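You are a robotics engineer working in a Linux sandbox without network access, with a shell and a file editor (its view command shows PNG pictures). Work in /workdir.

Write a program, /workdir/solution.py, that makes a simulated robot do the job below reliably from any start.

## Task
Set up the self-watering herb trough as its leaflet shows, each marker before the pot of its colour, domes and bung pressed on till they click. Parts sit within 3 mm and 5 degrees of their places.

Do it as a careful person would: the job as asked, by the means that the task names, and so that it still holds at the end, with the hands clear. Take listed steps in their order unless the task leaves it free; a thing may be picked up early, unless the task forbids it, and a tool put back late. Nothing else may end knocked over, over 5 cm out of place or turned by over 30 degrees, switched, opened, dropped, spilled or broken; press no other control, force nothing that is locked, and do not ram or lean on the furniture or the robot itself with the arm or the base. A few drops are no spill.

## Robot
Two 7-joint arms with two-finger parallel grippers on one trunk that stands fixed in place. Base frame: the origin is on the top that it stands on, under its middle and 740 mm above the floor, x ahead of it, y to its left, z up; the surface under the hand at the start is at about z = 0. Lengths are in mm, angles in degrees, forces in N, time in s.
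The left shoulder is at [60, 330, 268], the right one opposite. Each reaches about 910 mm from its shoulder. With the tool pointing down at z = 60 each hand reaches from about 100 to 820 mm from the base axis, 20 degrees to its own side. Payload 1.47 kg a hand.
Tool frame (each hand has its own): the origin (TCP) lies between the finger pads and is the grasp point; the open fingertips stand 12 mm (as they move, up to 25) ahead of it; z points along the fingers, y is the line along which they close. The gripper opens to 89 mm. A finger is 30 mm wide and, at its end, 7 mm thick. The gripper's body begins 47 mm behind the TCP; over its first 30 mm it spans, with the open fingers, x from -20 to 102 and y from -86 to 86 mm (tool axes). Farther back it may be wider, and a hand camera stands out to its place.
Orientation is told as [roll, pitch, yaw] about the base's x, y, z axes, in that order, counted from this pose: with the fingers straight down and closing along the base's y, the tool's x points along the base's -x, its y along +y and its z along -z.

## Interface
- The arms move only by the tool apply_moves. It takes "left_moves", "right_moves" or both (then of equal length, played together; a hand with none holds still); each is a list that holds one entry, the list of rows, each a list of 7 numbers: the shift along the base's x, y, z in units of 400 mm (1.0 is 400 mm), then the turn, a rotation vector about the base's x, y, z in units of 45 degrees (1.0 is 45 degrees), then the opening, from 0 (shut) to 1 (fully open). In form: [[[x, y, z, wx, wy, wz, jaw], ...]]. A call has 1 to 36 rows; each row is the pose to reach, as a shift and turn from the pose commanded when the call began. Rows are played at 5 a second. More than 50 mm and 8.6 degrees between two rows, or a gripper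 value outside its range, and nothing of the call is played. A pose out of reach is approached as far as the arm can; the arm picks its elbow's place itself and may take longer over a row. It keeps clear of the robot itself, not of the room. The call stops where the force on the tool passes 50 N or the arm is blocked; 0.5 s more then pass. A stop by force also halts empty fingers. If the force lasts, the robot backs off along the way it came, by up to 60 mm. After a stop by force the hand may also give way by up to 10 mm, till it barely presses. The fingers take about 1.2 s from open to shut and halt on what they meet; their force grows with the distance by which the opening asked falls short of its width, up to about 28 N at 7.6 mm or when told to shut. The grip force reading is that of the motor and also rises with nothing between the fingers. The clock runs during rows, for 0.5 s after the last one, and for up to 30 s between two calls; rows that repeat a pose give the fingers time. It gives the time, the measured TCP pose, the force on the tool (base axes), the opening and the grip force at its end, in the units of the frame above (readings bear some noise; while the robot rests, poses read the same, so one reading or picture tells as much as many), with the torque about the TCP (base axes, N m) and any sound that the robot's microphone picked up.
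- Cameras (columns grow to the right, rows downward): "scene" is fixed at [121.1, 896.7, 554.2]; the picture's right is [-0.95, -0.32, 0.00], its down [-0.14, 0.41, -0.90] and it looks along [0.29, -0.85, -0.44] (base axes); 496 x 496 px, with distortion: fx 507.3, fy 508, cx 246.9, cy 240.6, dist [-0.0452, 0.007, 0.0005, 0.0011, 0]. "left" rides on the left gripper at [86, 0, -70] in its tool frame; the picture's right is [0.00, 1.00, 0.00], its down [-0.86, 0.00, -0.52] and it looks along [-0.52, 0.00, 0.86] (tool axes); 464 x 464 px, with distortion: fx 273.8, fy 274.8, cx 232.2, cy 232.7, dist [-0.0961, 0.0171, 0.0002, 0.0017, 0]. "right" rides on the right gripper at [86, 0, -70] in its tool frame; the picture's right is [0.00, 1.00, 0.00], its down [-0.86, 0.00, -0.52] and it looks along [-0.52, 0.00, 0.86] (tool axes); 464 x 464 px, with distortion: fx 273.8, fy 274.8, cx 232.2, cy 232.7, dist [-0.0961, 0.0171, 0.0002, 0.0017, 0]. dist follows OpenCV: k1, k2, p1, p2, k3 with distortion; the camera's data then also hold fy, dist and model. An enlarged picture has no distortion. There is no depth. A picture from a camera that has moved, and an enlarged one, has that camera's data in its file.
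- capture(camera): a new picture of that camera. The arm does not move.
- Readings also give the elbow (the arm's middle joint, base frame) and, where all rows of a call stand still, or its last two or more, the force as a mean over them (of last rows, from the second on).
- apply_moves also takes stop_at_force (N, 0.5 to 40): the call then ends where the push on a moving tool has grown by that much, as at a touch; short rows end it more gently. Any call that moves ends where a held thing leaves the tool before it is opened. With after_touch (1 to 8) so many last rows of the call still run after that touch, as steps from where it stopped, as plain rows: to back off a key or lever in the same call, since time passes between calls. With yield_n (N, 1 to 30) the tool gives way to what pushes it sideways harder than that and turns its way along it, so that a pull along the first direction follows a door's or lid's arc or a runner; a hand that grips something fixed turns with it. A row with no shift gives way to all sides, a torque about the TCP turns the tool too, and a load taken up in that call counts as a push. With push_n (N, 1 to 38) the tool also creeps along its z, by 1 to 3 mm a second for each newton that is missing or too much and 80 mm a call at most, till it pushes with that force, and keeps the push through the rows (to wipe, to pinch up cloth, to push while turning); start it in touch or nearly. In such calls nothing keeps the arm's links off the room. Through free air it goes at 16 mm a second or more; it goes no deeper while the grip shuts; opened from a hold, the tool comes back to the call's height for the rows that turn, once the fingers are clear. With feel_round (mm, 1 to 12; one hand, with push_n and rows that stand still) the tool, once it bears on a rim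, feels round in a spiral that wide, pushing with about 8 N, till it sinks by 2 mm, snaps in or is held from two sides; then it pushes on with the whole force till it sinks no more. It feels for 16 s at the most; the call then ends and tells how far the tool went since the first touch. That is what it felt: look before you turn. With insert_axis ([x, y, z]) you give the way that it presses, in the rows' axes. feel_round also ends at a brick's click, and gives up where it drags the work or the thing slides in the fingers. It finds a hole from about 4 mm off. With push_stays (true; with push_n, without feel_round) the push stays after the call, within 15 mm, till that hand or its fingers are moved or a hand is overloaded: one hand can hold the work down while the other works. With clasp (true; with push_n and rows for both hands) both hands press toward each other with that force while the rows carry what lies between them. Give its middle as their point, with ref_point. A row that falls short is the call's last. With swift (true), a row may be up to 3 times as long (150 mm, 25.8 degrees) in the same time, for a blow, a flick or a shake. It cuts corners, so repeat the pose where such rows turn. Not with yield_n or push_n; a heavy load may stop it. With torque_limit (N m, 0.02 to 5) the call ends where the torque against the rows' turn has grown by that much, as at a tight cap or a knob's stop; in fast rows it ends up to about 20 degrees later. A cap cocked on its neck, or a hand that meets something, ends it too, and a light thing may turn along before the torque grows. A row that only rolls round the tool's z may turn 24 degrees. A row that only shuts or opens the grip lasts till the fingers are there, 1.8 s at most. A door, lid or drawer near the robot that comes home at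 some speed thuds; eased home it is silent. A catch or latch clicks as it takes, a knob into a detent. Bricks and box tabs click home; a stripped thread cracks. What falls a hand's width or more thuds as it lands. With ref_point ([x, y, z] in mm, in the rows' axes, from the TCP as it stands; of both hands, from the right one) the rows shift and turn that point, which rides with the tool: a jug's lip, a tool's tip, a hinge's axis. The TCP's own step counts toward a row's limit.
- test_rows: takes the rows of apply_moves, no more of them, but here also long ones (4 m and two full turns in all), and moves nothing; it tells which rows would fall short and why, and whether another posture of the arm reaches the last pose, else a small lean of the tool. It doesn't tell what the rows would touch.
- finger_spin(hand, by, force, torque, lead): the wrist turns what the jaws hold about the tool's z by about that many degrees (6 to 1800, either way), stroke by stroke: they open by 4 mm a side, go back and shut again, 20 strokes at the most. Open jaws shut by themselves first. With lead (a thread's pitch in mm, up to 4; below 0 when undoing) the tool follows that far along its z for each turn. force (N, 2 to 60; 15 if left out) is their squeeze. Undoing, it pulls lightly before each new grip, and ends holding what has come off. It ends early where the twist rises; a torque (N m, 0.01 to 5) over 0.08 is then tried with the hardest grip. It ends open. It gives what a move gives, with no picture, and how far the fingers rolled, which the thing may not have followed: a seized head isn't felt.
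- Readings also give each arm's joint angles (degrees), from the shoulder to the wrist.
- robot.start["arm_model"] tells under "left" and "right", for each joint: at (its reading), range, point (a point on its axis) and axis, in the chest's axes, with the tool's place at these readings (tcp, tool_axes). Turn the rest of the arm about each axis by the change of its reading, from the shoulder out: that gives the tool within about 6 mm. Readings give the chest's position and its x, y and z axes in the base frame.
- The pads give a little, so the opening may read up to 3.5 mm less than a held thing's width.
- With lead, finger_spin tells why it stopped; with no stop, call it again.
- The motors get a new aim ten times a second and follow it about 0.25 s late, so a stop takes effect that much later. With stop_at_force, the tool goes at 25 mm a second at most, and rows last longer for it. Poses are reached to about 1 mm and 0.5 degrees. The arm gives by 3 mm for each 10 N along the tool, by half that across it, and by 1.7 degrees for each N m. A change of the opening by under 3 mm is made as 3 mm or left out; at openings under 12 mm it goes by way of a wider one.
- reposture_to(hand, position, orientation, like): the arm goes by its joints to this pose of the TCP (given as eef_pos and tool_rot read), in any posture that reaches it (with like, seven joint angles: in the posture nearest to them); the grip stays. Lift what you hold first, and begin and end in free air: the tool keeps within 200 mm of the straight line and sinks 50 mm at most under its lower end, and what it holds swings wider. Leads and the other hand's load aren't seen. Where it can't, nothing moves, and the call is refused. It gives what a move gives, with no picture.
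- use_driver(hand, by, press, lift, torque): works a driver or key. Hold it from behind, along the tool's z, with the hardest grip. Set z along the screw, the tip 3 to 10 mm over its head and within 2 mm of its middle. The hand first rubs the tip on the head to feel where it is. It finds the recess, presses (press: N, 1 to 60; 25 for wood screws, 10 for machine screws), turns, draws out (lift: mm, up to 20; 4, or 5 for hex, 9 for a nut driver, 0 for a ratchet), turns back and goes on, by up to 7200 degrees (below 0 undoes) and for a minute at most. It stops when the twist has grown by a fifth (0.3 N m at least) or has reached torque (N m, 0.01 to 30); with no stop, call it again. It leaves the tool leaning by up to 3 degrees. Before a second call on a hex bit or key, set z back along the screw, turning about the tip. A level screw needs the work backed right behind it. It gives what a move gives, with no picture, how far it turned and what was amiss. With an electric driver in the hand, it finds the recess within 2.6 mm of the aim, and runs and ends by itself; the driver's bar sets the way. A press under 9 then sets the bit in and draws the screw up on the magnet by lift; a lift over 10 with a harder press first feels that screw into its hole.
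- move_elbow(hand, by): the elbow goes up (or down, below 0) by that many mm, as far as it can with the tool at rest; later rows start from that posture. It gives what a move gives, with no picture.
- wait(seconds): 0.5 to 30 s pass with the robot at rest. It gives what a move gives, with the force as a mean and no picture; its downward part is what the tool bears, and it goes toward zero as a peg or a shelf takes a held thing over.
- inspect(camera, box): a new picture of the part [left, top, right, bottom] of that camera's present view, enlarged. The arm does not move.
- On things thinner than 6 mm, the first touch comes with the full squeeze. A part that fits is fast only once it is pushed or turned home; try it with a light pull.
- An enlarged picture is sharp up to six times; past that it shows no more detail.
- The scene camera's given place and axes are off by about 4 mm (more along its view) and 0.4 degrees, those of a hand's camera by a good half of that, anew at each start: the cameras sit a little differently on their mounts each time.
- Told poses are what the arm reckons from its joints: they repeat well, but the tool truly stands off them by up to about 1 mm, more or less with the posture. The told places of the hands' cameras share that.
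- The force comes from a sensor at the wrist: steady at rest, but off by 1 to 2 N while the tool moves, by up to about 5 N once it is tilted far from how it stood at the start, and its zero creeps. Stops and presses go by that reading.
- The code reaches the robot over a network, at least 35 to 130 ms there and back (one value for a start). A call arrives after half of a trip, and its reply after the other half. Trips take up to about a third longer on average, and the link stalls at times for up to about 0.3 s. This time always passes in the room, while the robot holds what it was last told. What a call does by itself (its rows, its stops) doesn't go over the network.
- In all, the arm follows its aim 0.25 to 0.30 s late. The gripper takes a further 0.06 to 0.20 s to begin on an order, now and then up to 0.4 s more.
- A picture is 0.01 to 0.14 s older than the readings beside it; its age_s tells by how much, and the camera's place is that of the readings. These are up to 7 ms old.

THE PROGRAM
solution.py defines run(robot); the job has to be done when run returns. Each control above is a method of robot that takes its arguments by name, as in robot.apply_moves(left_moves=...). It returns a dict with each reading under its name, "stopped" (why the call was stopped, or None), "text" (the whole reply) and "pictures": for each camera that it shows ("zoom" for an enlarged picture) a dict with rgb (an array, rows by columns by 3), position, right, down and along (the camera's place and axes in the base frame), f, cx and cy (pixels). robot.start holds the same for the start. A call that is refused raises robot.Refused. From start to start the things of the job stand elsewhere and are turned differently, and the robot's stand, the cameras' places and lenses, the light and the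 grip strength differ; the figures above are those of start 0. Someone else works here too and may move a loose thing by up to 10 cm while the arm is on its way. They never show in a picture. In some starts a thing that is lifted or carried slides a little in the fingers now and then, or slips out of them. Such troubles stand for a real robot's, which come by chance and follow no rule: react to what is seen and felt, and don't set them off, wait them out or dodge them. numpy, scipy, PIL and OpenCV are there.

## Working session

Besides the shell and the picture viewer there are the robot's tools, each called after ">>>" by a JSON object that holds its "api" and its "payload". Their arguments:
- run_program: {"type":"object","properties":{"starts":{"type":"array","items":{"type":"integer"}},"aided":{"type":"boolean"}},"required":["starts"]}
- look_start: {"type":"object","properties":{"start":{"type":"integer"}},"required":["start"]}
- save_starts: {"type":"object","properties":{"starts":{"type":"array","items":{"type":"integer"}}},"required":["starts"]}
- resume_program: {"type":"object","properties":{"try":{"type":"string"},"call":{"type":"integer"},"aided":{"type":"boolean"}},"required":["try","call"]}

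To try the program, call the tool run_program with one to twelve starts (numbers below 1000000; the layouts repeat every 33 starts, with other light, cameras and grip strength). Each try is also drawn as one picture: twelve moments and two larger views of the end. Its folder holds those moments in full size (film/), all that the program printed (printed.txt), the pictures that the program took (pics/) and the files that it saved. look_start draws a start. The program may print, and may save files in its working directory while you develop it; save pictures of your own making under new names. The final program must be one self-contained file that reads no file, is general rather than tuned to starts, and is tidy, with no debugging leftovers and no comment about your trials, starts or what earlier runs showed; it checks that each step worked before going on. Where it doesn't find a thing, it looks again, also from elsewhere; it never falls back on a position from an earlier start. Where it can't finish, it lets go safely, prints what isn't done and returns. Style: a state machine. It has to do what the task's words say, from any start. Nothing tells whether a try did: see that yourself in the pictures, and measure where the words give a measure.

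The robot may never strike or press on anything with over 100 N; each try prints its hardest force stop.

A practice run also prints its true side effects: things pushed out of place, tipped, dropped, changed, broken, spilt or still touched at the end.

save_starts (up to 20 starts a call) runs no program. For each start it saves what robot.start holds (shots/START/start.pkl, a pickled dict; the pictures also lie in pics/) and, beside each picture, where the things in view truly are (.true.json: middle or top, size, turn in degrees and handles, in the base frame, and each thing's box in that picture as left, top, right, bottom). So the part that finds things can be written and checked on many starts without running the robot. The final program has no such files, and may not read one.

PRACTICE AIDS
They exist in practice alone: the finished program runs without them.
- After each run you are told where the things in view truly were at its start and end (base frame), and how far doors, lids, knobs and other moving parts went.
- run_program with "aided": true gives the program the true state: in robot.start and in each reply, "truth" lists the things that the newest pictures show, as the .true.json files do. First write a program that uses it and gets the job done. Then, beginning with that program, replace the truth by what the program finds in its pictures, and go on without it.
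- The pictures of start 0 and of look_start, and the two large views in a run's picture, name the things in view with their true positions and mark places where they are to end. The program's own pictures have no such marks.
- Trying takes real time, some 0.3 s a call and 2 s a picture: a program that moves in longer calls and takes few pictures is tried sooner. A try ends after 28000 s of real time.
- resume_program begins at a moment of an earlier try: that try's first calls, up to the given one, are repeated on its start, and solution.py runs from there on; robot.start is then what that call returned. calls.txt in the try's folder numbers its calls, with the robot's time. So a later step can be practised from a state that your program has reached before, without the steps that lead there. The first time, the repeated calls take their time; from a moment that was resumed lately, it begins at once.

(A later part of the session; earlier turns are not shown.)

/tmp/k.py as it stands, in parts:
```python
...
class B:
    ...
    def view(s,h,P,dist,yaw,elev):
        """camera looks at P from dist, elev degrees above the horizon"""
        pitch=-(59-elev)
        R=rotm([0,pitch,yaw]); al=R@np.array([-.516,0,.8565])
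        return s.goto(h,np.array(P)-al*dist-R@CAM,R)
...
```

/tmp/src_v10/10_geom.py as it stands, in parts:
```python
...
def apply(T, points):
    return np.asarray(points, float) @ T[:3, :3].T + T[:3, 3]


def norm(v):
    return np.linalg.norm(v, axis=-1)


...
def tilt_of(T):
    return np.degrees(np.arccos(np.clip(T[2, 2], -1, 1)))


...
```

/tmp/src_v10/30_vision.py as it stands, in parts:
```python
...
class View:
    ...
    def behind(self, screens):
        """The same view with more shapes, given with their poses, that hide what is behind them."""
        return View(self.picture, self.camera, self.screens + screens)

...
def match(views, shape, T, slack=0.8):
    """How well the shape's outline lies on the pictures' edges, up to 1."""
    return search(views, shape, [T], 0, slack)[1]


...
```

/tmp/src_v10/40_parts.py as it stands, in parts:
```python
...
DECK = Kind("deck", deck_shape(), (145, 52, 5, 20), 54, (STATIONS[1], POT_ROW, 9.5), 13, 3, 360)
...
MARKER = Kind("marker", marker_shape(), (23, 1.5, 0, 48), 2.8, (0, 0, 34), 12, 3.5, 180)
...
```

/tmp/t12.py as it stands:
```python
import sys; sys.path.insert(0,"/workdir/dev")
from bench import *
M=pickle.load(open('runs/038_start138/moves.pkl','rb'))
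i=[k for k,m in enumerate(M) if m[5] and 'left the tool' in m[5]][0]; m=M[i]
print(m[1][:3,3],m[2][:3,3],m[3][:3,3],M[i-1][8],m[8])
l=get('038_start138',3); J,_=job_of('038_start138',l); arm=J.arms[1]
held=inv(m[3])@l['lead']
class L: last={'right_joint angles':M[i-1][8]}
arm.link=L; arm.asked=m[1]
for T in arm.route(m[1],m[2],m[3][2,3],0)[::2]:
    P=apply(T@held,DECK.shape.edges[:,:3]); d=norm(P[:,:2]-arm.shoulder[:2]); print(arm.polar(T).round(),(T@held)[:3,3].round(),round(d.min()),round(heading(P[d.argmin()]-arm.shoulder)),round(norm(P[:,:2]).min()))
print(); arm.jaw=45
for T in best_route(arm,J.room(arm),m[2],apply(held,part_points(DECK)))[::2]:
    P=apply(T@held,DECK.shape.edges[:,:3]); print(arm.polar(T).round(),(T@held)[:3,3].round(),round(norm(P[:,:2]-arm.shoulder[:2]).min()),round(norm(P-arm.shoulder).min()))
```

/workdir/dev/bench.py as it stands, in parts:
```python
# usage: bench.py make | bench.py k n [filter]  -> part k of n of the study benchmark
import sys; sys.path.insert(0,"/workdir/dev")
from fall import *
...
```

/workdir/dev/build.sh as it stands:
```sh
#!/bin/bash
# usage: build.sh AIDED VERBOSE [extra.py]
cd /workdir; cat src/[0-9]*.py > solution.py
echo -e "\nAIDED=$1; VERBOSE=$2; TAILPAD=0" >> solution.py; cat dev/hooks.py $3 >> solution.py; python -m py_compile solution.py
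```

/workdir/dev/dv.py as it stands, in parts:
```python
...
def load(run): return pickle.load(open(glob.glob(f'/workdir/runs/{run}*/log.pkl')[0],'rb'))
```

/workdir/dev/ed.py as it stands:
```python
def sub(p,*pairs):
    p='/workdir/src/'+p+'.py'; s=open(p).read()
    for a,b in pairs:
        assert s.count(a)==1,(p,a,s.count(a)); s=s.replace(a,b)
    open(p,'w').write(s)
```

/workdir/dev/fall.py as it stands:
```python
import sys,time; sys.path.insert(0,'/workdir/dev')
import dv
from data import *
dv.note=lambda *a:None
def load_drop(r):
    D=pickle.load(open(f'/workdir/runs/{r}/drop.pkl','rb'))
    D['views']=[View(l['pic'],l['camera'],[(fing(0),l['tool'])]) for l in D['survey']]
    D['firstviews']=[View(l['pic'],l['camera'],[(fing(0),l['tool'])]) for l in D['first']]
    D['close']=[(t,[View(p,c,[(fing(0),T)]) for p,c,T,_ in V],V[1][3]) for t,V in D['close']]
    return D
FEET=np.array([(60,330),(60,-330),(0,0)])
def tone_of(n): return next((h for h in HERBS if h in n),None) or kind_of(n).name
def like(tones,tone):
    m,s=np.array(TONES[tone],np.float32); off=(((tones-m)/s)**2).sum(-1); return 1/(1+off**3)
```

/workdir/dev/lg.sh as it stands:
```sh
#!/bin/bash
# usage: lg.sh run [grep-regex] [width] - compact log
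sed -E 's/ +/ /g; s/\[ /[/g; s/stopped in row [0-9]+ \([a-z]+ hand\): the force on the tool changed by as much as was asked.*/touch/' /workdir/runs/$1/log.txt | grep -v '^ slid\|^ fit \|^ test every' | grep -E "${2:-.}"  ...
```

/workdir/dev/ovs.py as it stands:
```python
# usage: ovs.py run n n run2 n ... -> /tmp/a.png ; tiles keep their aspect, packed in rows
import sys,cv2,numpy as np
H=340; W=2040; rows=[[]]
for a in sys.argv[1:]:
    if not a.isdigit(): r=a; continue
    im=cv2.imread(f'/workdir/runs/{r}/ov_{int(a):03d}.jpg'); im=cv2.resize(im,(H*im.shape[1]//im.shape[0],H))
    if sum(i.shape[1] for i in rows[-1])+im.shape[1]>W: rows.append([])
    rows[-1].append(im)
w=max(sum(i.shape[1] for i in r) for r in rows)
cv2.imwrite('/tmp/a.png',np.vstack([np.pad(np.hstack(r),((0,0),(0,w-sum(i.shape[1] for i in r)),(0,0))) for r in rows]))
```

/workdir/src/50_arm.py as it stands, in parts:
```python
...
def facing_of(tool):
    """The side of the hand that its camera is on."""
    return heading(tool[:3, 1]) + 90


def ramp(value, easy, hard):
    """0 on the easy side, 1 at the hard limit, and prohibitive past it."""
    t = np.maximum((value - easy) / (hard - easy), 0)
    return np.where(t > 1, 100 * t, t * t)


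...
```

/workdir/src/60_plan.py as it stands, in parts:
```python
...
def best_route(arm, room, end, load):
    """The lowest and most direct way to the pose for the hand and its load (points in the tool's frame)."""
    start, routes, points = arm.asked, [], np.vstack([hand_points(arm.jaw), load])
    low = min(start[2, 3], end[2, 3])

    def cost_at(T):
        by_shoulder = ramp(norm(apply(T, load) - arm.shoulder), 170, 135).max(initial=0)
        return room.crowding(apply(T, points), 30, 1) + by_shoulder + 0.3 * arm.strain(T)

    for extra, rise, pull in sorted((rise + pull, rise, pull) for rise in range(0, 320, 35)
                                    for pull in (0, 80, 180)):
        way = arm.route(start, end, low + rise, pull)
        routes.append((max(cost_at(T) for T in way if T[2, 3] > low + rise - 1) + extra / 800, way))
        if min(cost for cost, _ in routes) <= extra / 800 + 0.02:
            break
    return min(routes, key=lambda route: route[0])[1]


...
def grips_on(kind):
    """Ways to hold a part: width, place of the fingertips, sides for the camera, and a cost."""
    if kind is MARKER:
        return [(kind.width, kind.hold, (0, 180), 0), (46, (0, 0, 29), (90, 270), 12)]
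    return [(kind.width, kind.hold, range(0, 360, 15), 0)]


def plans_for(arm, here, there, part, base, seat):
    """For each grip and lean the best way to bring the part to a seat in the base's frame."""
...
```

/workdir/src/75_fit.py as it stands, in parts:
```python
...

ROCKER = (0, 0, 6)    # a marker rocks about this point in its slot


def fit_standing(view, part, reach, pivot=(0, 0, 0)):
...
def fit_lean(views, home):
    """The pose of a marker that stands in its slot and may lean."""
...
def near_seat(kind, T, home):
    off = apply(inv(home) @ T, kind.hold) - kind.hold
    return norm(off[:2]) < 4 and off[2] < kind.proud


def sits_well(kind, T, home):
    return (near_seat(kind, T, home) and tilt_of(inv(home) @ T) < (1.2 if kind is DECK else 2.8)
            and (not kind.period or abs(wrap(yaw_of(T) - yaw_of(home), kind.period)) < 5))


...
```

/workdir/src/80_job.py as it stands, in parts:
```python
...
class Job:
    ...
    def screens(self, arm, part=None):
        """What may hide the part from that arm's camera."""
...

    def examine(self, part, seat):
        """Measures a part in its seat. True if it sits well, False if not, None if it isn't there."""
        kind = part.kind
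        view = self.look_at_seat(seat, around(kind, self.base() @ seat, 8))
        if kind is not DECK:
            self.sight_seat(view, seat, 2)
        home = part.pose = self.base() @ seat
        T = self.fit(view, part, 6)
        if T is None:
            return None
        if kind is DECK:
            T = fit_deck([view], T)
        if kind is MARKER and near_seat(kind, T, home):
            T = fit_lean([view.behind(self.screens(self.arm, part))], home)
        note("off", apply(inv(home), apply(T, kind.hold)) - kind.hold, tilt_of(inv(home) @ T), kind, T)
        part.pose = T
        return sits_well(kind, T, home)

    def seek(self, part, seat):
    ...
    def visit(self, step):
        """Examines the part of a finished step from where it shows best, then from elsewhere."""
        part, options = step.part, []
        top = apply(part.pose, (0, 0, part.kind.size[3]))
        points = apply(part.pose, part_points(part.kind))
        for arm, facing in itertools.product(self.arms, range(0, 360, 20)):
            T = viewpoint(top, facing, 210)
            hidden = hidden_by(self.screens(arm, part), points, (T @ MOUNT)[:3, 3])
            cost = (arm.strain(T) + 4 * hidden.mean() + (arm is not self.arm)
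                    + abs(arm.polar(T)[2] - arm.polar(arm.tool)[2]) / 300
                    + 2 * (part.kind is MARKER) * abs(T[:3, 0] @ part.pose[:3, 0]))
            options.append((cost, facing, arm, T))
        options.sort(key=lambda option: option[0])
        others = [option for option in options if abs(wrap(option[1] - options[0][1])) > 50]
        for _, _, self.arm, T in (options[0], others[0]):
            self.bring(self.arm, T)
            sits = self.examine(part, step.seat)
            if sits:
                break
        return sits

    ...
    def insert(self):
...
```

View /tmp/a.png

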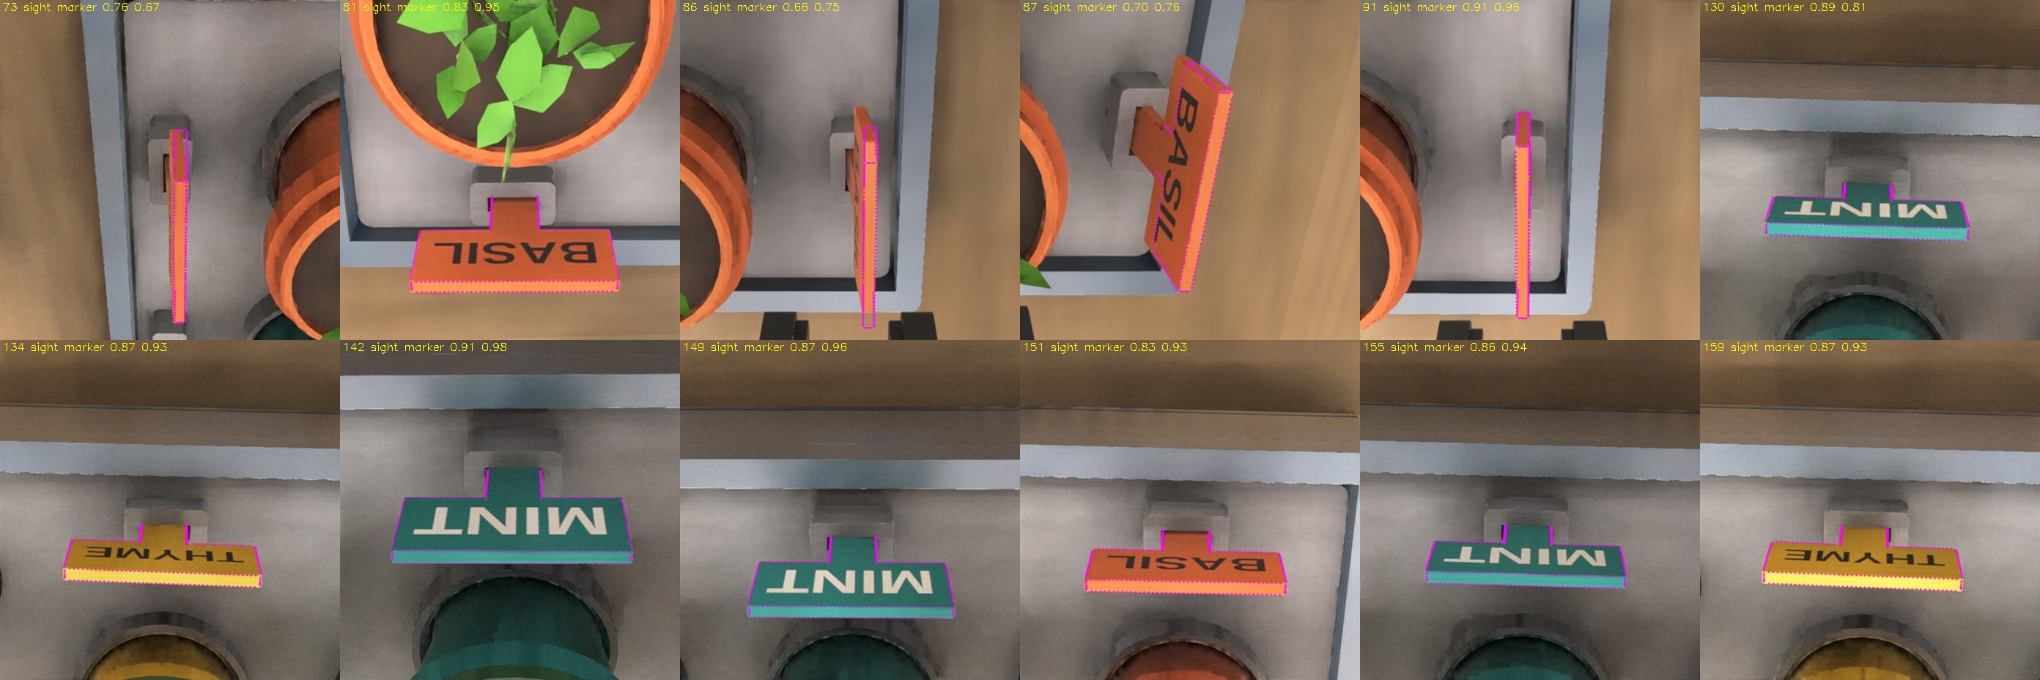

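```bash
cd /workdir; cat > /tmp/e.py <<'EOF'
import sys; sys.path.insert(0,'/workdir/dev')
from ed import sub
sub('80_job',('''        if kind is MARKER and near_seat(kind, T, home):
            T = fit_lean([view.behind(self.screens(self.arm, part))], home)
''','''        if kind is MARKER:
            views = [view.behind(self.screens(self.arm, part))]
            leaning = fit_lean(views, home)
            if near_seat(kind, T, home) or match(views, kind.shape, leaning) > match(views, kind.shape, T):
                T = leaning
'''),
('''    def examine(self, part, seat):''','''    def examine(self, part, seat, lean=LEAN_WHEN_SET):'''),
('''        return sits_well(kind, T, home)
''','''        return sits_well(kind, T, home, lean)
'''),
('sits = self.examine(part, step.seat)','sits = self.examine(part, step.seat, LEAN_AT_END)'))
sub('75_fit',('''ROCKER = (0, 0, 6)    # a marker rocks about this point in its slot
''','''ROCKER = (0, 0, 6)    # a marker rocks about this point in its slot
LEAN_WHEN_SET, LEAN_AT_END = 2.8, 4.0
'''),('def sits_well(kind, T, home):','def sits_well(kind, T, home, lean=LEAN_WHEN_SET):'),('(1.2 if kind is DECK else 2.8)','(1.2 if kind is DECK else lean)'))
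EOF
python3 /tmp/e.py; dev/build.sh 1 0
```

```text
(no output)
```

>>> {"api": "run_program", "payload": {"starts": [138,140,141,142], "aided": true}}

```text
start 138: the program ran to its end; ended at 1031 s after 525 calls; force stops 0; side effects: none; picture: runs/039_start138/film.png
truly, at the start (base frame, mm): stoneware trough middle [109.0, -169.0, 27.0], turned 13.0 degrees; trough deck middle [368.0, -119.0, 10.0], turned -101.0 degrees; wick stick middle [169.0, 198.0, 39.0], turned -74.0 degrees; basil seedling pot middle [359.0, 100.0, 38.0], turned -51.0 degrees; basil marker middle [199.0, -555.0, 29.0], turned -96.0 degrees; wick stick middle [183.0, 150.0, 39.0], turned -74.0 degrees; mint seedling pot middle [375.0, 342.0, 38.0], turned 154.0 degrees; mint marker middle [216.0, -396.0, 29.0], turned -96.0 degrees; wick stick middle [197.0, 102.0, 39.0], turned -74.0 degrees; thyme seedling pot middle [379.0, 237.0, 38.0], turned -111.0 degrees; thyme marker middle [208.0, -475.0, 29.0], turned -96.0 degrees; level float middle [211.0, 54.0, 48.0], turned -74.0 degrees; seedling dome middle [199.0, -715.0, 32.0], turned -23.0 degrees; seedling dome middle [331.0, -493.0, 32.0], turned -140.0 degrees; seedling dome middle [398.0, -673.0, 32.0], turned 166.0 degrees; filler bung middle [313.0, -351.0, 11.0], turned -128.0 degrees
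truly, at the end (base frame, mm): stoneware trough middle [109.0, -169.0, 27.0], turned 13.0 degrees; trough deck middle [109.0, -170.0, 50.0], turned -167.0 degrees; wick stick middle [60.0, -195.0, 42.0], turned 59.0 degrees; basil seedling pot middle [213.0, -161.0, 86.0], turned -69.0 degrees; basil marker middle [200.0, -107.0, 72.0], turned 13.0 degrees; wick stick middle [136.0, -178.0, 42.0], turned 26.0 degrees; mint seedling pot middle [135.0, -177.0, 86.0], turned -88.0 degrees; mint marker middle [123.0, -125.0, 72.0], turned 13.0 degrees; wick stick middle [212.0, -162.0, 42.0], turned -106.0 degrees; thyme seedling pot middle [59.0, -195.0, 86.0], turned 38.0 degrees; thyme marker middle [48.0, -142.0, 72.0], turned 13.0 degrees; level float middle [0.0, -222.0, 51.0], turned 120.0 degrees; seedling dome middle [135.0, -177.0, 128.0], turned 110.0 degrees; seedling dome middle [213.0, -161.0, 128.0], turned -67.0 degrees; seedling dome middle [59.0, -195.0, 128.0], turned -60.0 degrees; filler bung middle [-9.0, -174.0, 51.0], turned -26.0 degrees
The herb trough is set up.
|de slide3/3 slide3/3 |wi |wi |wi |fl |bu |bpo slide4/1 |mpo |tpo [fell short] [fell short] carry>check_grip check_grip>carry [fell short] [fell short] carry>check_grip check_grip>carry [fell short] [fell short] carry>check_grip check_grip>carry [fell short] [fell short] carry>check_grip check_grip>put_back [fell short] [fell short] put_back>choose |tpo(c4) [stopped in row 1 (left hand): the held thing left the tool; ] lift>check_grip check_grip>recover study+ recover>choose |tpo [fell short] [fell short] carry>check_grip check_grip>carry [fell short] [fell short] carry>check_grip check_grip>carry [fell short] [fell short] carry>check_grip check_grip>carry [fell short] [fell short] carry>check_grip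 check_grip>put_back [fell short] [fell short] put_back>choose |tpo [fell short] [fell short] carry>check_grip check_grip>carry there-wick0.39 |bma lean2/2 |mma |tma lean6/6 verify>choose |tma(c15) lean6/6 verify>choose |tma |do |do |do lean4/2 leans [2, 0, 0] real 1016

start 140: the program ran to its end; ended at 685 s after 411 calls; force stops 0; side effects: none; picture: runs/039_start140/film.png
truly, at the start (base frame, mm): stoneware trough middle [345.0, 96.0, 27.0], turned 89.0 degrees; trough deck middle [480.0, 75.0, 10.0], turned -90.0 degrees; wick stick middle [215.0, 413.0, 39.0], turned -98.0 degrees; basil seedling pot middle [548.0, 396.0, 38.0], turned -100.0 degrees; wick stick middle [208.0, 363.0, 39.0], turned -98.0 degrees; mint seedling pot middle [439.0, 485.0, 38.0], turned 14.0 degrees; wick stick middle [202.0, 314.0, 39.0], turned -98.0 degrees; thyme seedling pot middle [351.0, 374.0, 38.0], turned -147.0 degrees; level float middle [195.0, 264.0, 48.0], turned -98.0 degrees; seedling dome middle [357.0, -167.0, 32.0], turned 30.0 degrees; seedling dome middle [242.0, -332.0, 32.0], turned -51.0 degrees; seedling dome middle [422.0, -274.0, 32.0], turned -80.0 degrees; filler bung middle [510.0, -172.0, 11.0], turned -110.0 degrees; herb trough leaflet middle [651.0, 88.0, 133.0], turned -91.0 degrees; wick block middle [205.0, 339.0, 11.0], turned -98.0 degrees
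truly, at the end (base frame, mm): stoneware trough middle [345.0, 96.0, 27.0], turned 89.0 degrees; trough deck middle [346.0, 97.0, 50.0], turned -91.0 degrees; wick stick middle [362.0, 198.0, 42.0], turned -144.0 degrees; basil seedling pot middle [364.0, 199.0, 86.0], turned -133.0 degrees; basil marker middle [308.0, 200.0, 72.0], turned -91.0 degrees; wick stick middle [361.0, 120.0, 42.0], turned -144.0 degrees; mint seedling pot middle [362.0, 120.0, 86.0], turned -63.0 degrees; mint marker middle [307.0, 123.0, 72.0], turned -92.0 degrees; wick stick middle [359.0, 42.0, 42.0], turned -147.0 degrees; thyme seedling pot middle [360.0, 43.0, 86.0], turned 136.0 degrees; thyme marker middle [305.0, 44.0, 72.0], turned -92.0 degrees; level float middle [370.0, -22.0, 51.0], turned -114.0 degrees; seedling dome middle [364.0, 199.0, 128.0], turned 74.0 degrees; seedling dome middle [360.0, 43.0, 128.0], turned 2.0 degrees; seedling dome middle [362.0, 120.0, 128.0], turned -36.0 degrees; filler bung middle [322.0, -18.0, 51.0], turned -112.0 degrees
The herb trough is set up.
|de |wi |wi |wi |fl |bu |bpo |mpo slide7/1 |tpo |bma |mma |tma lean3/2 verify>choose |tma(c13) |do |do |do slide4/1 leans [0, 0, 0] real 684

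start 141: the program ran to its end; ended at 634 s after 382 calls; force stops 0; side effects: none; picture: runs/039_start141/film.png
truly, at the start (base frame, mm): stoneware trough middle [256.0, 88.0, 27.0], turned -113.0 degrees; trough deck middle [465.0, 53.0, 10.0], turned -97.0 degrees; wick stick middle [205.0, 476.0, 39.0], turned -88.0 degrees; basil seedling pot middle [262.0, 584.0, 38.0], turned -115.0 degrees; basil marker middle [237.0, -366.0, 29.0], turned -98.0 degrees; wick stick middle [207.0, 426.0, 39.0], turned -88.0 degrees; mint seedling pot middle [476.0, 326.0, 38.0], turned -166.0 degrees; mint marker middle [259.0, -207.0, 29.0], turned -98.0 degrees; thyme seedling pot middle [308.0, 355.0, 38.0], turned -91.0 degrees; thyme marker middle [248.0, -287.0, 29.0], turned -98.0 degrees; level float middle [210.0, 326.0, 48.0], turned -88.0 degrees; seedling dome middle [394.0, -274.0, 32.0], turned -107.0 degrees; seedling dome middle [441.0, -160.0, 32.0], turned -45.0 degrees; seedling dome middle [521.0, -271.0, 32.0], turned -36.0 degrees; filler bung middle [114.0, -161.0, 11.0], turned 96.0 degrees; wick block middle [208.0, 401.0, 11.0], turned -88.0 degrees
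truly, at the end (base frame, mm): stoneware trough middle [256.0, 89.0, 27.0], turned -113.0 degrees; trough deck middle [258.0, 89.0, 50.0], turned -113.0 degrees; wick stick middle [310.0, 178.0, 42.0], turned -156.0 degrees; basil seedling pot middle [311.0, 178.0, 86.0], turned 161.0 degrees; basil marker middle [260.0, 199.0, 72.0], turned -113.0 degrees; wick stick middle [280.0, 106.0, 42.0], turned -171.0 degrees; mint seedling pot middle [281.0, 106.0, 86.0], turned 111.0 degrees; mint marker middle [229.0, 128.0, 72.0], turned -113.0 degrees; wick stick middle [250.0, 34.0, 42.0], turned -155.0 degrees; thyme seedling pot middle [251.0, 33.0, 86.0], turned -173.0 degrees; thyme marker middle [201.0, 55.0, 72.0], turned -113.0 degrees; level float middle [238.0, -30.0, 51.0], turned -155.0 degrees; seedling dome middle [311.0, 178.0, 128.0], turned -56.0 degrees; seedling dome middle [281.0, 106.0, 128.0], turned -9.0 degrees; seedling dome middle [251.0, 33.0, 128.0], turned 31.0 degrees; filler bung middle [194.0, -10.0, 51.0], turned 13.0 degrees
The herb trough is set up.
|de |wi |wi |wi |fl |bu |bpo |mpo |tpo |bma |mma lean3/3 |tma |do |do |do lean2/3 leans [0, 3, 0] real 649

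start 142: the program ran to its end; ended at 800 s after 430 calls; force stops 0; side effects: none; picture: runs/039_start142/film.png
truly, at the start (base frame, mm): stoneware trough middle [333.0, -116.0, 27.0], turned -85.0 degrees; trough deck middle [480.0, -125.0, 10.0], turned -90.0 degrees; wick stick middle [134.0, 240.0, 39.0], turned -61.0 degrees; basil seedling pot middle [216.0, 393.0, 38.0], turned 11.0 degrees; basil marker middle [237.0, -507.0, 29.0], turned -79.0 degrees; wick stick middle [158.0, 196.0, 39.0], turned -61.0 degrees; mint seedling pot middle [336.0, 349.0, 38.0], turned 37.0 degrees; mint marker middle [206.0, -350.0, 29.0], turned -79.0 degrees; wick stick middle [182.0, 152.0, 39.0], turned -61.0 degrees; thyme seedling pot middle [371.0, 188.0, 38.0], turned -18.0 degrees; thyme marker middle [222.0, -429.0, 29.0], turned -79.0 degrees; level float middle [206.0, 108.0, 48.0], turned -61.0 degrees; seedling dome middle [188.0, -178.0, 32.0], turned 75.0 degrees; seedling dome middle [419.0, -499.0, 32.0], turned -67.0 degrees; seedling dome middle [458.0, -625.0, 32.0], turned -53.0 degrees; filler bung middle [356.0, -377.0, 11.0], turned 2.0 degrees
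truly, at the end (base frame, mm): stoneware trough middle [333.0, -116.0, 27.0], turned -85.0 degrees; trough deck middle [334.0, -116.0, 50.0], turned -85.0 degrees; basil seedling pot middle [341.0, -14.0, 86.0], turned -60.0 degrees; basil marker middle [287.0, -18.0, 72.0], turned 95.0 degrees; mint seedling pot middle [347.0, -91.0, 86.0], turned -19.0 degrees; mint marker middle [293.0, -96.0, 72.0], turned 95.0 degrees; thyme seedling pot middle [353.0, -169.0, 86.0], turned -44.0 degrees; thyme marker middle [299.0, -173.0, 72.0], turned 95.0 degrees; level float middle [370.0, -232.0, 51.0], turned -117.0 degrees; seedling dome middle [353.0, -169.0, 128.0], turned 64.0 degrees; seedling dome middle [341.0, -14.0, 128.0], turned 4.0 degrees; seedling dome middle [347.0, -91.0, 128.0], turned 11.0 degrees; filler bung middle [323.0, -234.0, 51.0], turned 22.0 degrees; label block middle [223.0, -429.0, 9.0], turned -79.0 degrees
The herb trough is set up.
|de |wi |wi |wi |fl |bu |bpo |mpo |tpo |bma |mma [stopped in row 4 (right hand): the held thing left the tool;] lift>check_grip check_grip>recover study+ recover>choose |mma |tma |do [stopped in row 7 (right hand): the held thing left the tool;] carry>check_grip check_grip>recover study+ recover>choose |do |do |do leans [0, 0, 0] real 818
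```

```bash
cd /workdir; cp -r src /tmp/src_v11; dev/lg.sh 039_start138 '==|fell|short|>>>|test' 330 | sed -n '/== thyme pot/,/== basil marker/p' | awk '/^==/{n=0} n++<4' | cut -c1-330; cat > /tmp/t13.py <<'EOF'
import sys; sys.path.insert(0,"/workdir/dev")
from bench import *
M=pickle.load(open('runs/039_start138/moves.pkl','rb'))
for k,m in enumerate(M):
    if m[5]=='fell short' and not m[4] and 'push_n' not in M[k-1][4]: print(k,m[0],m[1][:3,3].round(),m[2][:3,3].round(),m[3][:3,3].round(),round(180-tilt_of(m[2])),round(facing_of(m[2])),m[8].round())
EOF
python3 /tmp/t13.py | awk 'NR<4 || NR%4==1'
```

```text
== thyme pot t=394.4 right cost 1.74 w 60 lean 10 polar [651. 61. 89.] [138. 89. -46.] sp 76 G [-3.1 1.8 53.7] slant 10 q [-44. -14. -1. 103. -0. 91. 0.]
 r 418.2 n32 err [312.1 431.4 135.2] [-1.1 -0.2 107. ] F [0.2 0.3 -0.9] op 59.1 27.3 right hand out of reach, approached as far as the arm can: row 6 (row 6: the arm is stretched; short by 40.0 mm and 0.0 degrees)
 r 420.7 n29 err [312.9 430.5 135.6] [-1.1 -0.2 107. ] F [0.3 0.1 -1.5] op 59.1 26.8 right hand out of reach, approached as far as the arm can: row 1 (row 1: the arm is stretched; short by 35.0 mm and 0.0 degrees)
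 >>> carry -> check_grip t=420.7
== thyme pot t=474.6 left cost 4.23 w 60 lean 20 polar [339. -16. 1.] [520. -91. -137.] sp 76 G [6.9 -1.9 54.8] slant 20 q [-43. -14. -1. 103. -0. 91. 0.]
 >>> lift -> check_grip t=487.7
 >>> check_grip -> recover t=488.9
 >>> recover -> choose t=508.3
== thyme pot t=527.2 right cost 1.81 w 60 lean 20 polar [649. 60. -96.] [138. 92. 55.] sp 76 G [-5.1 5.1 54.8] slant 19 q [-110. -17. -4. 106. -1. 91. 1.]
 r 555.7 n53 err [328.7 424.6 156.4] [0.4 -0.6 176.7] F [0. 0.6 -1.6] op 60.1 27.9 right hand out of reach, approached as far as the arm can: row 5 (row 5: the arm is stretched; short by 6.0 mm and 0.0 degrees)
 r 559.7 n48 err [328.8 424.8 157.3] [0.4 -0.7 176.8] F [-0.2 0. -1.9] op 60.1 27.4 right hand out of reach, approached as far as the arm can: row 1 (row 1: the arm is stretched; short by 43.0 mm and 0.0 degrees)
 >>> carry -> check_grip t=559.7
== thyme pot t=634.2 right cost 3.07 w 60 lean -12 polar [648. 61. -1.] [137. 92. -109.] sp 76 G [-4.2 -1.1 53.9] slant 12 q [-44. -14. -1. 103. -0. 91. 0.]
 r 655.4 n29 err [321.2 427.8 238.6] [0. 0.1 77.8] F [0.2 0.4 -1.4] op 59.1 27.0 right hand out of reach, approached as far as the arm can: row 7 (row 7: the arm is stretched; short by 12.0 mm and 0.0 degrees)
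 r 662.8 n23 err [0.3 0.7 48.7] [0.5 -0.1 0. ] F [0.2 0.5 -1.2] op 58.7 26.2 right hand out of reach, approached as far as the arm can: row 22 (row 22: the arm would meet the robot's body; short by 9.0 mm and 0.0 degrees)
 >>> carry -> check_grip t=662.8
== basil marker t=678.0 right cost 1.53 w 2.8 lean 0 polar [264. -58. -36.] [262. 57. -45.] sp 18.8 G [0. 0. 59.1] slant 0 q [140. -79. -24. 171. -29. 98. 153.]
123 right [376. 239. 124.] [  62. -193.  188.] [374. 238. 324.] 9 43 [ 58.  55.  35.  22. -40. 109. -82.]
124 right [374. 238. 324.] [  62. -193.  188.] [375. 238. 324.] 9 43 [ 58.  54.  35.  22. -40. 109. -82.]
126 right [375. 238. 324.] [  62. -193.  188.] [375. 238. 326.] 9 43 [ 58.  54.  35.  22. -40. 109. -82.]
129 right [374. 237. 327.] [  62. -193.  188.] [374. 236. 330.] 9 43 [ 58.  53.  33.  23. -37. 108. -82.]
139 right [376. 239. 113.] [  70. -195.  215.] [  70. -195.  251.] 0 180 [  57.  -80.   14.  160.   14.   99. -118.]
165 right [383. 233. 346.] [  54. -192.  189.] [383. 233. 348.] 20 147 [-120.  -54.  139.   21.   56.  111.   88.]
171 right [382. 232. 352.] [  54. -192.  189.] [381. 232. 352.] 20 147 [-121.  -53.  142.   22.   52.  110.   89.]
187 right [378. 236. 125.] [  56. -193.  189.] [377. 235. 428.] 12 -18 [ 54.  46.  33.  21. -27. 104.   6.]
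```

```bash
cd /workdir; cat > /tmp/e.py <<'EOF'
import sys; sys.path.insert(0,'/workdir/dev')
from ed import sub
sub('60_plan',('''    low = min(start[2, 3], end[2, 3])

''','''    low, overhang = min(start[2, 3], end[2, 3]), load[norm(load[:, :2]) > 85]

'''),('ramp(norm(apply(T, load) - arm.shoulder), 170, 135)','ramp(norm(apply(T, overhang) - arm.shoulder), 170, 135)'))
EOF
python3 /tmp/e.py; python3 /tmp/t12.py | tail -6; dev/build.sh 1 0
```

```text
[397.  36. 118.] [ 367. -120.   69.] 244 310
[352.  41.  99.] [ 304. -115.   77.] 175 253
[307.  47.  81.] [ 245. -118.   85.] 136 222
[262.  53.  62.] [ 192. -128.   92.] 89 190
[217.  59.  43.] [ 146. -146.  100.] 78 178
[172.  64.  24.] [ 109. -170.  108.] 94 178
```

>>> {"api": "run_program", "payload": {"starts": [143,144,145,146], "aided": true}}

```text
start 143: the program ran to its end; ended at 683 s after 393 calls; force stops 0; side effects: none; picture: runs/040_start143/film.png
truly, at the start (base frame, mm): stoneware trough middle [300.0, 52.0, 27.0], turned -91.0 degrees; trough deck middle [468.0, 138.0, 10.0], turned -93.0 degrees; wick stick middle [287.0, 490.0, 39.0], turned -84.0 degrees; basil seedling pot middle [155.0, 485.0, 38.0], turned 49.0 degrees; basil marker middle [234.0, -354.0, 29.0], turned -86.0 degrees; wick stick middle [292.0, 440.0, 39.0], turned -84.0 degrees; mint seedling pot middle [515.0, 421.0, 38.0], turned 73.0 degrees; mint marker middle [223.0, -195.0, 29.0], turned -86.0 degrees; wick stick middle [297.0, 390.0, 39.0], turned -84.0 degrees; thyme seedling pot middle [409.0, 376.0, 38.0], turned 63.0 degrees; thyme marker middle [229.0, -274.0, 29.0], turned -86.0 degrees; level float middle [302.0, 341.0, 48.0], turned -84.0 degrees; seedling dome middle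 [330.0, -397.0, 32.0], turned 114.0 degrees; seedling dome middle [117.0, -93.0, 32.0], turned 2.0 degrees; seedling dome middle [380.0, -280.0, 32.0], turned 1.0 degrees; filler bung middle [484.0, -229.0, 11.0], turned -76.0 degrees
truly, at the end (base frame, mm): stoneware trough middle [300.0, 52.0, 27.0], turned -91.0 degrees; trough deck middle [301.0, 52.0, 50.0], turned -91.0 degrees; wick stick middle [314.0, -2.0, 42.0], turned -161.0 degrees; basil seedling pot middle [318.0, 153.0, 86.0], turned -42.0 degrees; basil marker middle [264.0, 155.0, 72.0], turned 89.0 degrees; wick stick middle [317.0, 154.0, 42.0], turned -130.0 degrees; mint seedling pot middle [317.0, 75.0, 86.0], turned -4.0 degrees; mint marker middle [262.0, 77.0, 72.0], turned -91.0 degrees; wick stick middle [316.0, 76.0, 42.0], turned 168.0 degrees; thyme seedling pot middle [315.0, -3.0, 86.0], turned 1.0 degrees; thyme marker middle [260.0, -2.0, 72.0], turned -91.0 degrees; level float middle [325.0, -66.0, 51.0], turned -145.0 degrees; seedling dome middle [317.0, 75.0, 128.0], turned -171.0 degrees; seedling dome middle [318.0, 153.0, 128.0], turned 45.0 degrees; seedling dome middle [315.0, -3.0, 128.0], turned 45.0 degrees; filler bung middle [278.0, -63.0, 51.0], turned -92.0 degrees
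The herb trough is set up.
|de |wi |wi |wi |fl |bu |bpo slide5/1 |mpo |tpo |bma lean2/2 |mma |tma |do |do |do lean2/2 leans [2, 0, 0] real 696

start 144: the program ran to its end; ended at 1116 s after 569 calls; force stops 0; side effects: none; picture: runs/040_start144/film.png
truly, at the start (base frame, mm): stoneware trough middle [265.0, 163.0, 27.0], turned -63.0 degrees; trough deck middle [480.0, 175.0, 10.0], turned -90.0 degrees; wick stick middle [346.0, 524.0, 39.0], turned -86.0 degrees; basil seedling pot middle [182.0, 566.0, 38.0], turned -92.0 degrees; basil marker middle [253.0, -267.0, 29.0], turned -94.0 degrees; wick stick middle [350.0, 474.0, 39.0], turned -86.0 degrees; mint seedling pot middle [451.0, 548.0, 38.0], turned -18.0 degrees; mint marker middle [263.0, -107.0, 29.0], turned -94.0 degrees; wick stick middle [354.0, 425.0, 39.0], turned -86.0 degrees; thyme seedling pot middle [445.0, 422.0, 38.0], turned 58.0 degrees; thyme marker middle [258.0, -187.0, 29.0], turned -94.0 degrees; level float middle [357.0, 375.0, 48.0], turned -86.0 degrees; seedling dome middle [358.0, -91.0, 32.0], turned -101.0 degrees; seedling dome middle [164.0, -148.0, 32.0], turned 27.0 degrees; seedling dome middle [454.0, -65.0, 32.0], turned -99.0 degrees; filler bung middle [155.0, -42.0, 11.0], turned 115.0 degrees
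truly, at the end (base frame, mm): stoneware trough middle [265.0, 163.0, 27.0], turned -63.0 degrees; trough deck middle [266.0, 165.0, 50.0], turned -63.0 degrees; basil seedling pot middle [231.0, 262.0, 86.0], turned -170.0 degrees; basil marker middle [183.0, 237.0, 72.0], turned 117.0 degrees; mint seedling pot middle [267.0, 192.0, 86.0], turned -82.0 degrees; mint marker middle [220.0, 168.0, 72.0], turned -63.0 degrees; thyme seedling pot middle [304.0, 122.0, 86.0], turned -5.0 degrees; thyme marker middle [142.0, 104.0, 2.0], turned -65.0 degrees; level float middle [344.0, 72.0, 51.0], turned -147.0 degrees; seedling dome middle [358.0, -91.0, 32.0], turned -101.0 degrees; seedling dome middle [164.0, -148.0, 32.0], turned 27.0 degrees; seedling dome middle [454.0, -65.0, 32.0], turned -99.0 degrees; filler bung middle [300.0, 52.0, 51.0], turned 67.0 degrees; wick block middle [352.0, 449.0, 11.0], turned -86.0 degrees; lacewing loft middle [321.0, -815.0, 42.0], turned -90.0 degrees; long divider middle [245.0, -815.0, 30.0], turned -90.0 degrees
Not done: thyme marker, dome, dome, dome
|de |wi |wi |wi |fl |bu feel |bpo |mpo |tpo |bma |mma |tma feel insert>check_grip check_grip>carry [stopped in row 5 (right hand): the held thing left the tool;] carry>check_grip check_grip>recover LYING(marker,[142, 104, 2],90) study- recover>survey incomplete incomplete survey>hunt study- choose>survey incomplete incomplete survey>hunt choose>survey incomplete incomplete survey>hunt choose>survey incomplete incomplete survey>hunt choose>survey incomplete incomplete survey>hunt choose>finish leans [0, 0] real 1188

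start 145: the program ran to its end; ended at 711 s after 396 calls; force stops 0; side effects: none; picture: runs/040_start145/film.png
truly, at the start (base frame, mm): stoneware trough middle [279.0, -32.0, 27.0], turned -105.0 degrees; trough deck middle [484.0, -30.0, 10.0], turned -91.0 degrees; wick stick middle [287.0, 397.0, 39.0], turned -84.0 degrees; basil seedling pot middle [433.0, 283.0, 38.0], turned -79.0 degrees; basil marker middle [210.0, -416.0, 29.0], turned -89.0 degrees; wick stick middle [292.0, 348.0, 39.0], turned -84.0 degrees; mint seedling pot middle [471.0, 378.0, 38.0], turned -84.0 degrees; mint marker middle [207.0, -256.0, 29.0], turned -89.0 degrees; wick stick middle [298.0, 298.0, 39.0], turned -84.0 degrees; thyme seedling pot middle [133.0, 198.0, 38.0], turned 24.0 degrees; thyme marker middle [208.0, -336.0, 29.0], turned -89.0 degrees; level float middle [303.0, 248.0, 48.0], turned -84.0 degrees; seedling dome middle [343.0, -295.0, 32.0], turned 22.0 degrees; seedling dome middle [423.0, -544.0, 32.0], turned 6.0 degrees; seedling dome middle [399.0, -396.0, 32.0], turned 72.0 degrees; filler bung middle [540.0, -347.0, 11.0], turned -55.0 degrees
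truly, at the end (base frame, mm): stoneware trough middle [279.0, -32.0, 27.0], turned -105.0 degrees; trough deck middle [280.0, -33.0, 50.0], turned -105.0 degrees; wick stick middle [320.0, 62.0, 42.0], turned -144.0 degrees; basil seedling pot middle [321.0, 61.0, 86.0], turned -141.0 degrees; basil marker middle [268.0, 75.0, 72.0], turned 74.0 degrees; wick stick middle [300.0, -13.0, 42.0], turned -142.0 degrees; mint seedling pot middle [301.0, -14.0, 86.0], turned -159.0 degrees; mint marker middle [248.0, 0.0, 72.0], turned -105.0 degrees; wick stick middle [279.0, -88.0, 42.0], turned -98.0 degrees; thyme seedling pot middle [280.0, -89.0, 86.0], turned 9.0 degrees; thyme marker middle [227.0, -75.0, 72.0], turned 74.0 degrees; level float middle [275.0, -154.0, 51.0], turned -130.0 degrees; seedling dome middle [321.0, 61.0, 128.0], turned 80.0 degrees; seedling dome middle [280.0, -89.0, 128.0], turned 78.0 degrees; seedling dome middle [301.0, -14.0, 128.0], turned 145.0 degrees; filler bung middle [229.0, -139.0, 51.0], turned -71.0 degrees
The herb trough is set up.
|de |wi |wi |wi |fl |bu slide3/1 feel |bpo |mpo |tpo |bma |mma |tma |do |do |do slide6/0 leans [0, 0, 0] real 713

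start 146: the program ran to its end; ended at 752 s after 412 calls; force stops 0; side effects: none; picture: runs/040_start146/film.png
truly, at the start (base frame, mm): stoneware trough middle [272.0, -195.0, 27.0], turned -78.0 degrees; trough deck middle [463.0, -199.0, 10.0], turned -88.0 degrees; wick stick middle [278.0, 218.0, 39.0], turned -99.0 degrees; basil seedling pot middle [367.0, 57.0, 38.0], turned -107.0 degrees; basil marker middle [194.0, -576.0, 29.0], turned -99.0 degrees; wick stick middle [271.0, 169.0, 39.0], turned -99.0 degrees; mint seedling pot middle [482.0, 107.0, 38.0], turned -30.0 degrees; mint marker middle [220.0, -419.0, 29.0], turned -99.0 degrees; wick stick middle [263.0, 119.0, 39.0], turned -99.0 degrees; thyme seedling pot middle [429.0, 252.0, 38.0], turned -156.0 degrees; thyme marker middle [207.0, -498.0, 29.0], turned -99.0 degrees; level float middle [255.0, 70.0, 48.0], turned -99.0 degrees; seedling dome middle [428.0, -405.0, 32.0], turned -106.0 degrees; seedling dome middle [628.0, -458.0, 32.0], turned 121.0 degrees; seedling dome middle [451.0, -618.0, 32.0], turned 23.0 degrees; filler bung middle [343.0, -437.0, 11.0], turned -92.0 degrees
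truly, at the end (base frame, mm): stoneware trough middle [272.0, -194.0, 27.0], turned -79.0 degrees; trough deck middle [272.0, -194.0, 50.0], turned -79.0 degrees; wick stick middle [266.0, -91.0, 42.0], turned -147.0 degrees; basil seedling pot middle [266.0, -90.0, 86.0], turned -95.0 degrees; basil marker middle [213.0, -101.0, 72.0], turned 101.0 degrees; wick stick middle [296.0, -244.0, 42.0], turned -134.0 degrees; mint seedling pot middle [282.0, -167.0, 86.0], turned -3.0 degrees; mint marker middle [228.0, -178.0, 72.0], turned 102.0 degrees; wick stick middle [281.0, -168.0, 42.0], turned -116.0 degrees; thyme seedling pot middle [297.0, -245.0, 86.0], turned 155.0 degrees; thyme marker middle [244.0, -255.0, 72.0], turned 101.0 degrees; level float middle [322.0, -304.0, 51.0], turned -149.0 degrees; seedling dome middle [266.0, -90.0, 128.0], turned -36.0 degrees; seedling dome middle [297.0, -245.0, 128.0], turned -139.0 degrees; seedling dome middle [282.0, -167.0, 128.0], turned 96.0 degrees; filler bung middle [275.0, -311.0, 51.0], turned -67.0 degrees
The herb trough is set up.
|de [fell short] [fell short] [fell short] [fell short] |wi |wi |wi |fl |bu feel |bpo |mpo |tpo |bma lean6/6 verify>choose |bma |mma |tma |do |do |do leans [0, 0, 0] real 742
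```

```bash
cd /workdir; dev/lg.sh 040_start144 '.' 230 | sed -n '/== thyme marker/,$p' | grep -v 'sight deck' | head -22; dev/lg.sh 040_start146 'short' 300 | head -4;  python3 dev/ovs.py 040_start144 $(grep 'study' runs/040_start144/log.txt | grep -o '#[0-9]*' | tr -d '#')
```

```text
== thyme marker t=448.4 right cost 1.63 w 2.8 lean 0 polar [246. 36. 50.] [470. 65. 52.] sp 18.8 G [0. 0. 59.1] slant 0 q [-110. -18. -4. 106. -1. 91. 1.]
 sight marker #77 at [259.5 -186.9 4.8] d [-0.3 -0.5 -0.2] [0.3 -0.1 0.2] sc 0.84 sh 0.98 TRUE err [1.5 0. -0.2] tilt 0.3/0
 there marker 0.87
 r 462.8 n1 {'stop_at_force': 8} err [-0.7 -0.3 -0.1] [0.2 0.1 -0.1] F [-0.3 0. -0.1] op 18.7 0.1
 r 475.0 n11 {'stop_at_force': 11} err [1.2 0.5 15. ] [0.2 -0. -0.2] F [0.6 0.1 0.4] op 3.2 25.3 touch
 in [1.2 0.8 10. ]
 r 492.3 n1 {'push_n': 10, 'feel_round': 3, 'insert_axis': [0, 0, -1]} err [-0.8 2.9 -0.8] [-0.4 -0.2 -0.7] F [0.6 -4.6 7.7] op 3.2 25.0 the right tool went since the first touch: [-0.3, 2.7, -0.7]
 in [0.7 3.2 9.2]
 >>> insert -> check_grip t=493.7
 >>> check_grip -> carry t=494.9
 r 496.3 n4 err [-0.3 0.6 1. ] [0.5 0.4 0.1] F [-0.4 0.1 0.1] op 0.0 22.4 heard: thud stopped in row 5 (right hand): the held thing left the tool; the commanded pose is now the measured one
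 >>> carry -> check_grip t=496.3
 >>> check_grip -> recover t=497.5
 LYING thyme marker [142.0, 104.0, 2.0] 90
 study marker #80 near [255.3 98.1 158.3] ->
 >>> recover -> survey t=534.9
 stock False trough(265,162,-63) leaflet(645,174,-90) dome(360,-91,-0) dome(455,-65,0) dome(165,-148,-0)
 stock False trough(265,162,-63) leaflet(645,174,-90) dome(360,-91,0) dome(456,-65,-0) dome(165,-148,-0)
 >>> survey -> hunt t=650.1
 study marker #81 near [156. 107. 24.] ->
 >>> choose -> survey t=688.6
 stock False trough(265,162,-63) leaflet(645,174,-90) dome(359,-91,-0) dome(456,-65,0) dome(164,-148,-0)
 l 75.2 n42 err [8.1 4.6 1.1] [0. -0.3 1.6] F [0.1 0.4 0.1] op 0.0 23.1 left hand out of reach, approached as far as the arm can: row 7 (row 7: the arm would meet the other arm; short by 10.0 mm and 2.0 degrees)
 l 76.3 n3 err [8.2 4.7 1.3] [-0.1 -0.3 1.6] F [0.3 0.4 0. ] op 0.0 22.3 left hand out of reach, approached as far as the arm can: row 2 (row 2: the arm would meet the other arm; short by 9.0 mm and 2.0 degrees)
 l 105.9 n6 err [2.6 3.1 -13. ] [-0.2 -0. 0. ] F [0.3 0.3 0. ] op 0.0 14.6 left hand out of reach, approached as far as the arm can: row 5 (row 5: the arm would meet the other arm; short by 13.0 mm and 0.0 degrees)
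 l 107.0 n3 err [2.8 3.2 -13. ] [-0.2 -0. 0. ] F [0.3 0.3 0.1] op 0.0 14.8 left hand out of reach, approached as far as the arm can: row 2 (row 2: the arm would meet the other arm; short by 14.0 mm and 0.0 degrees)
```

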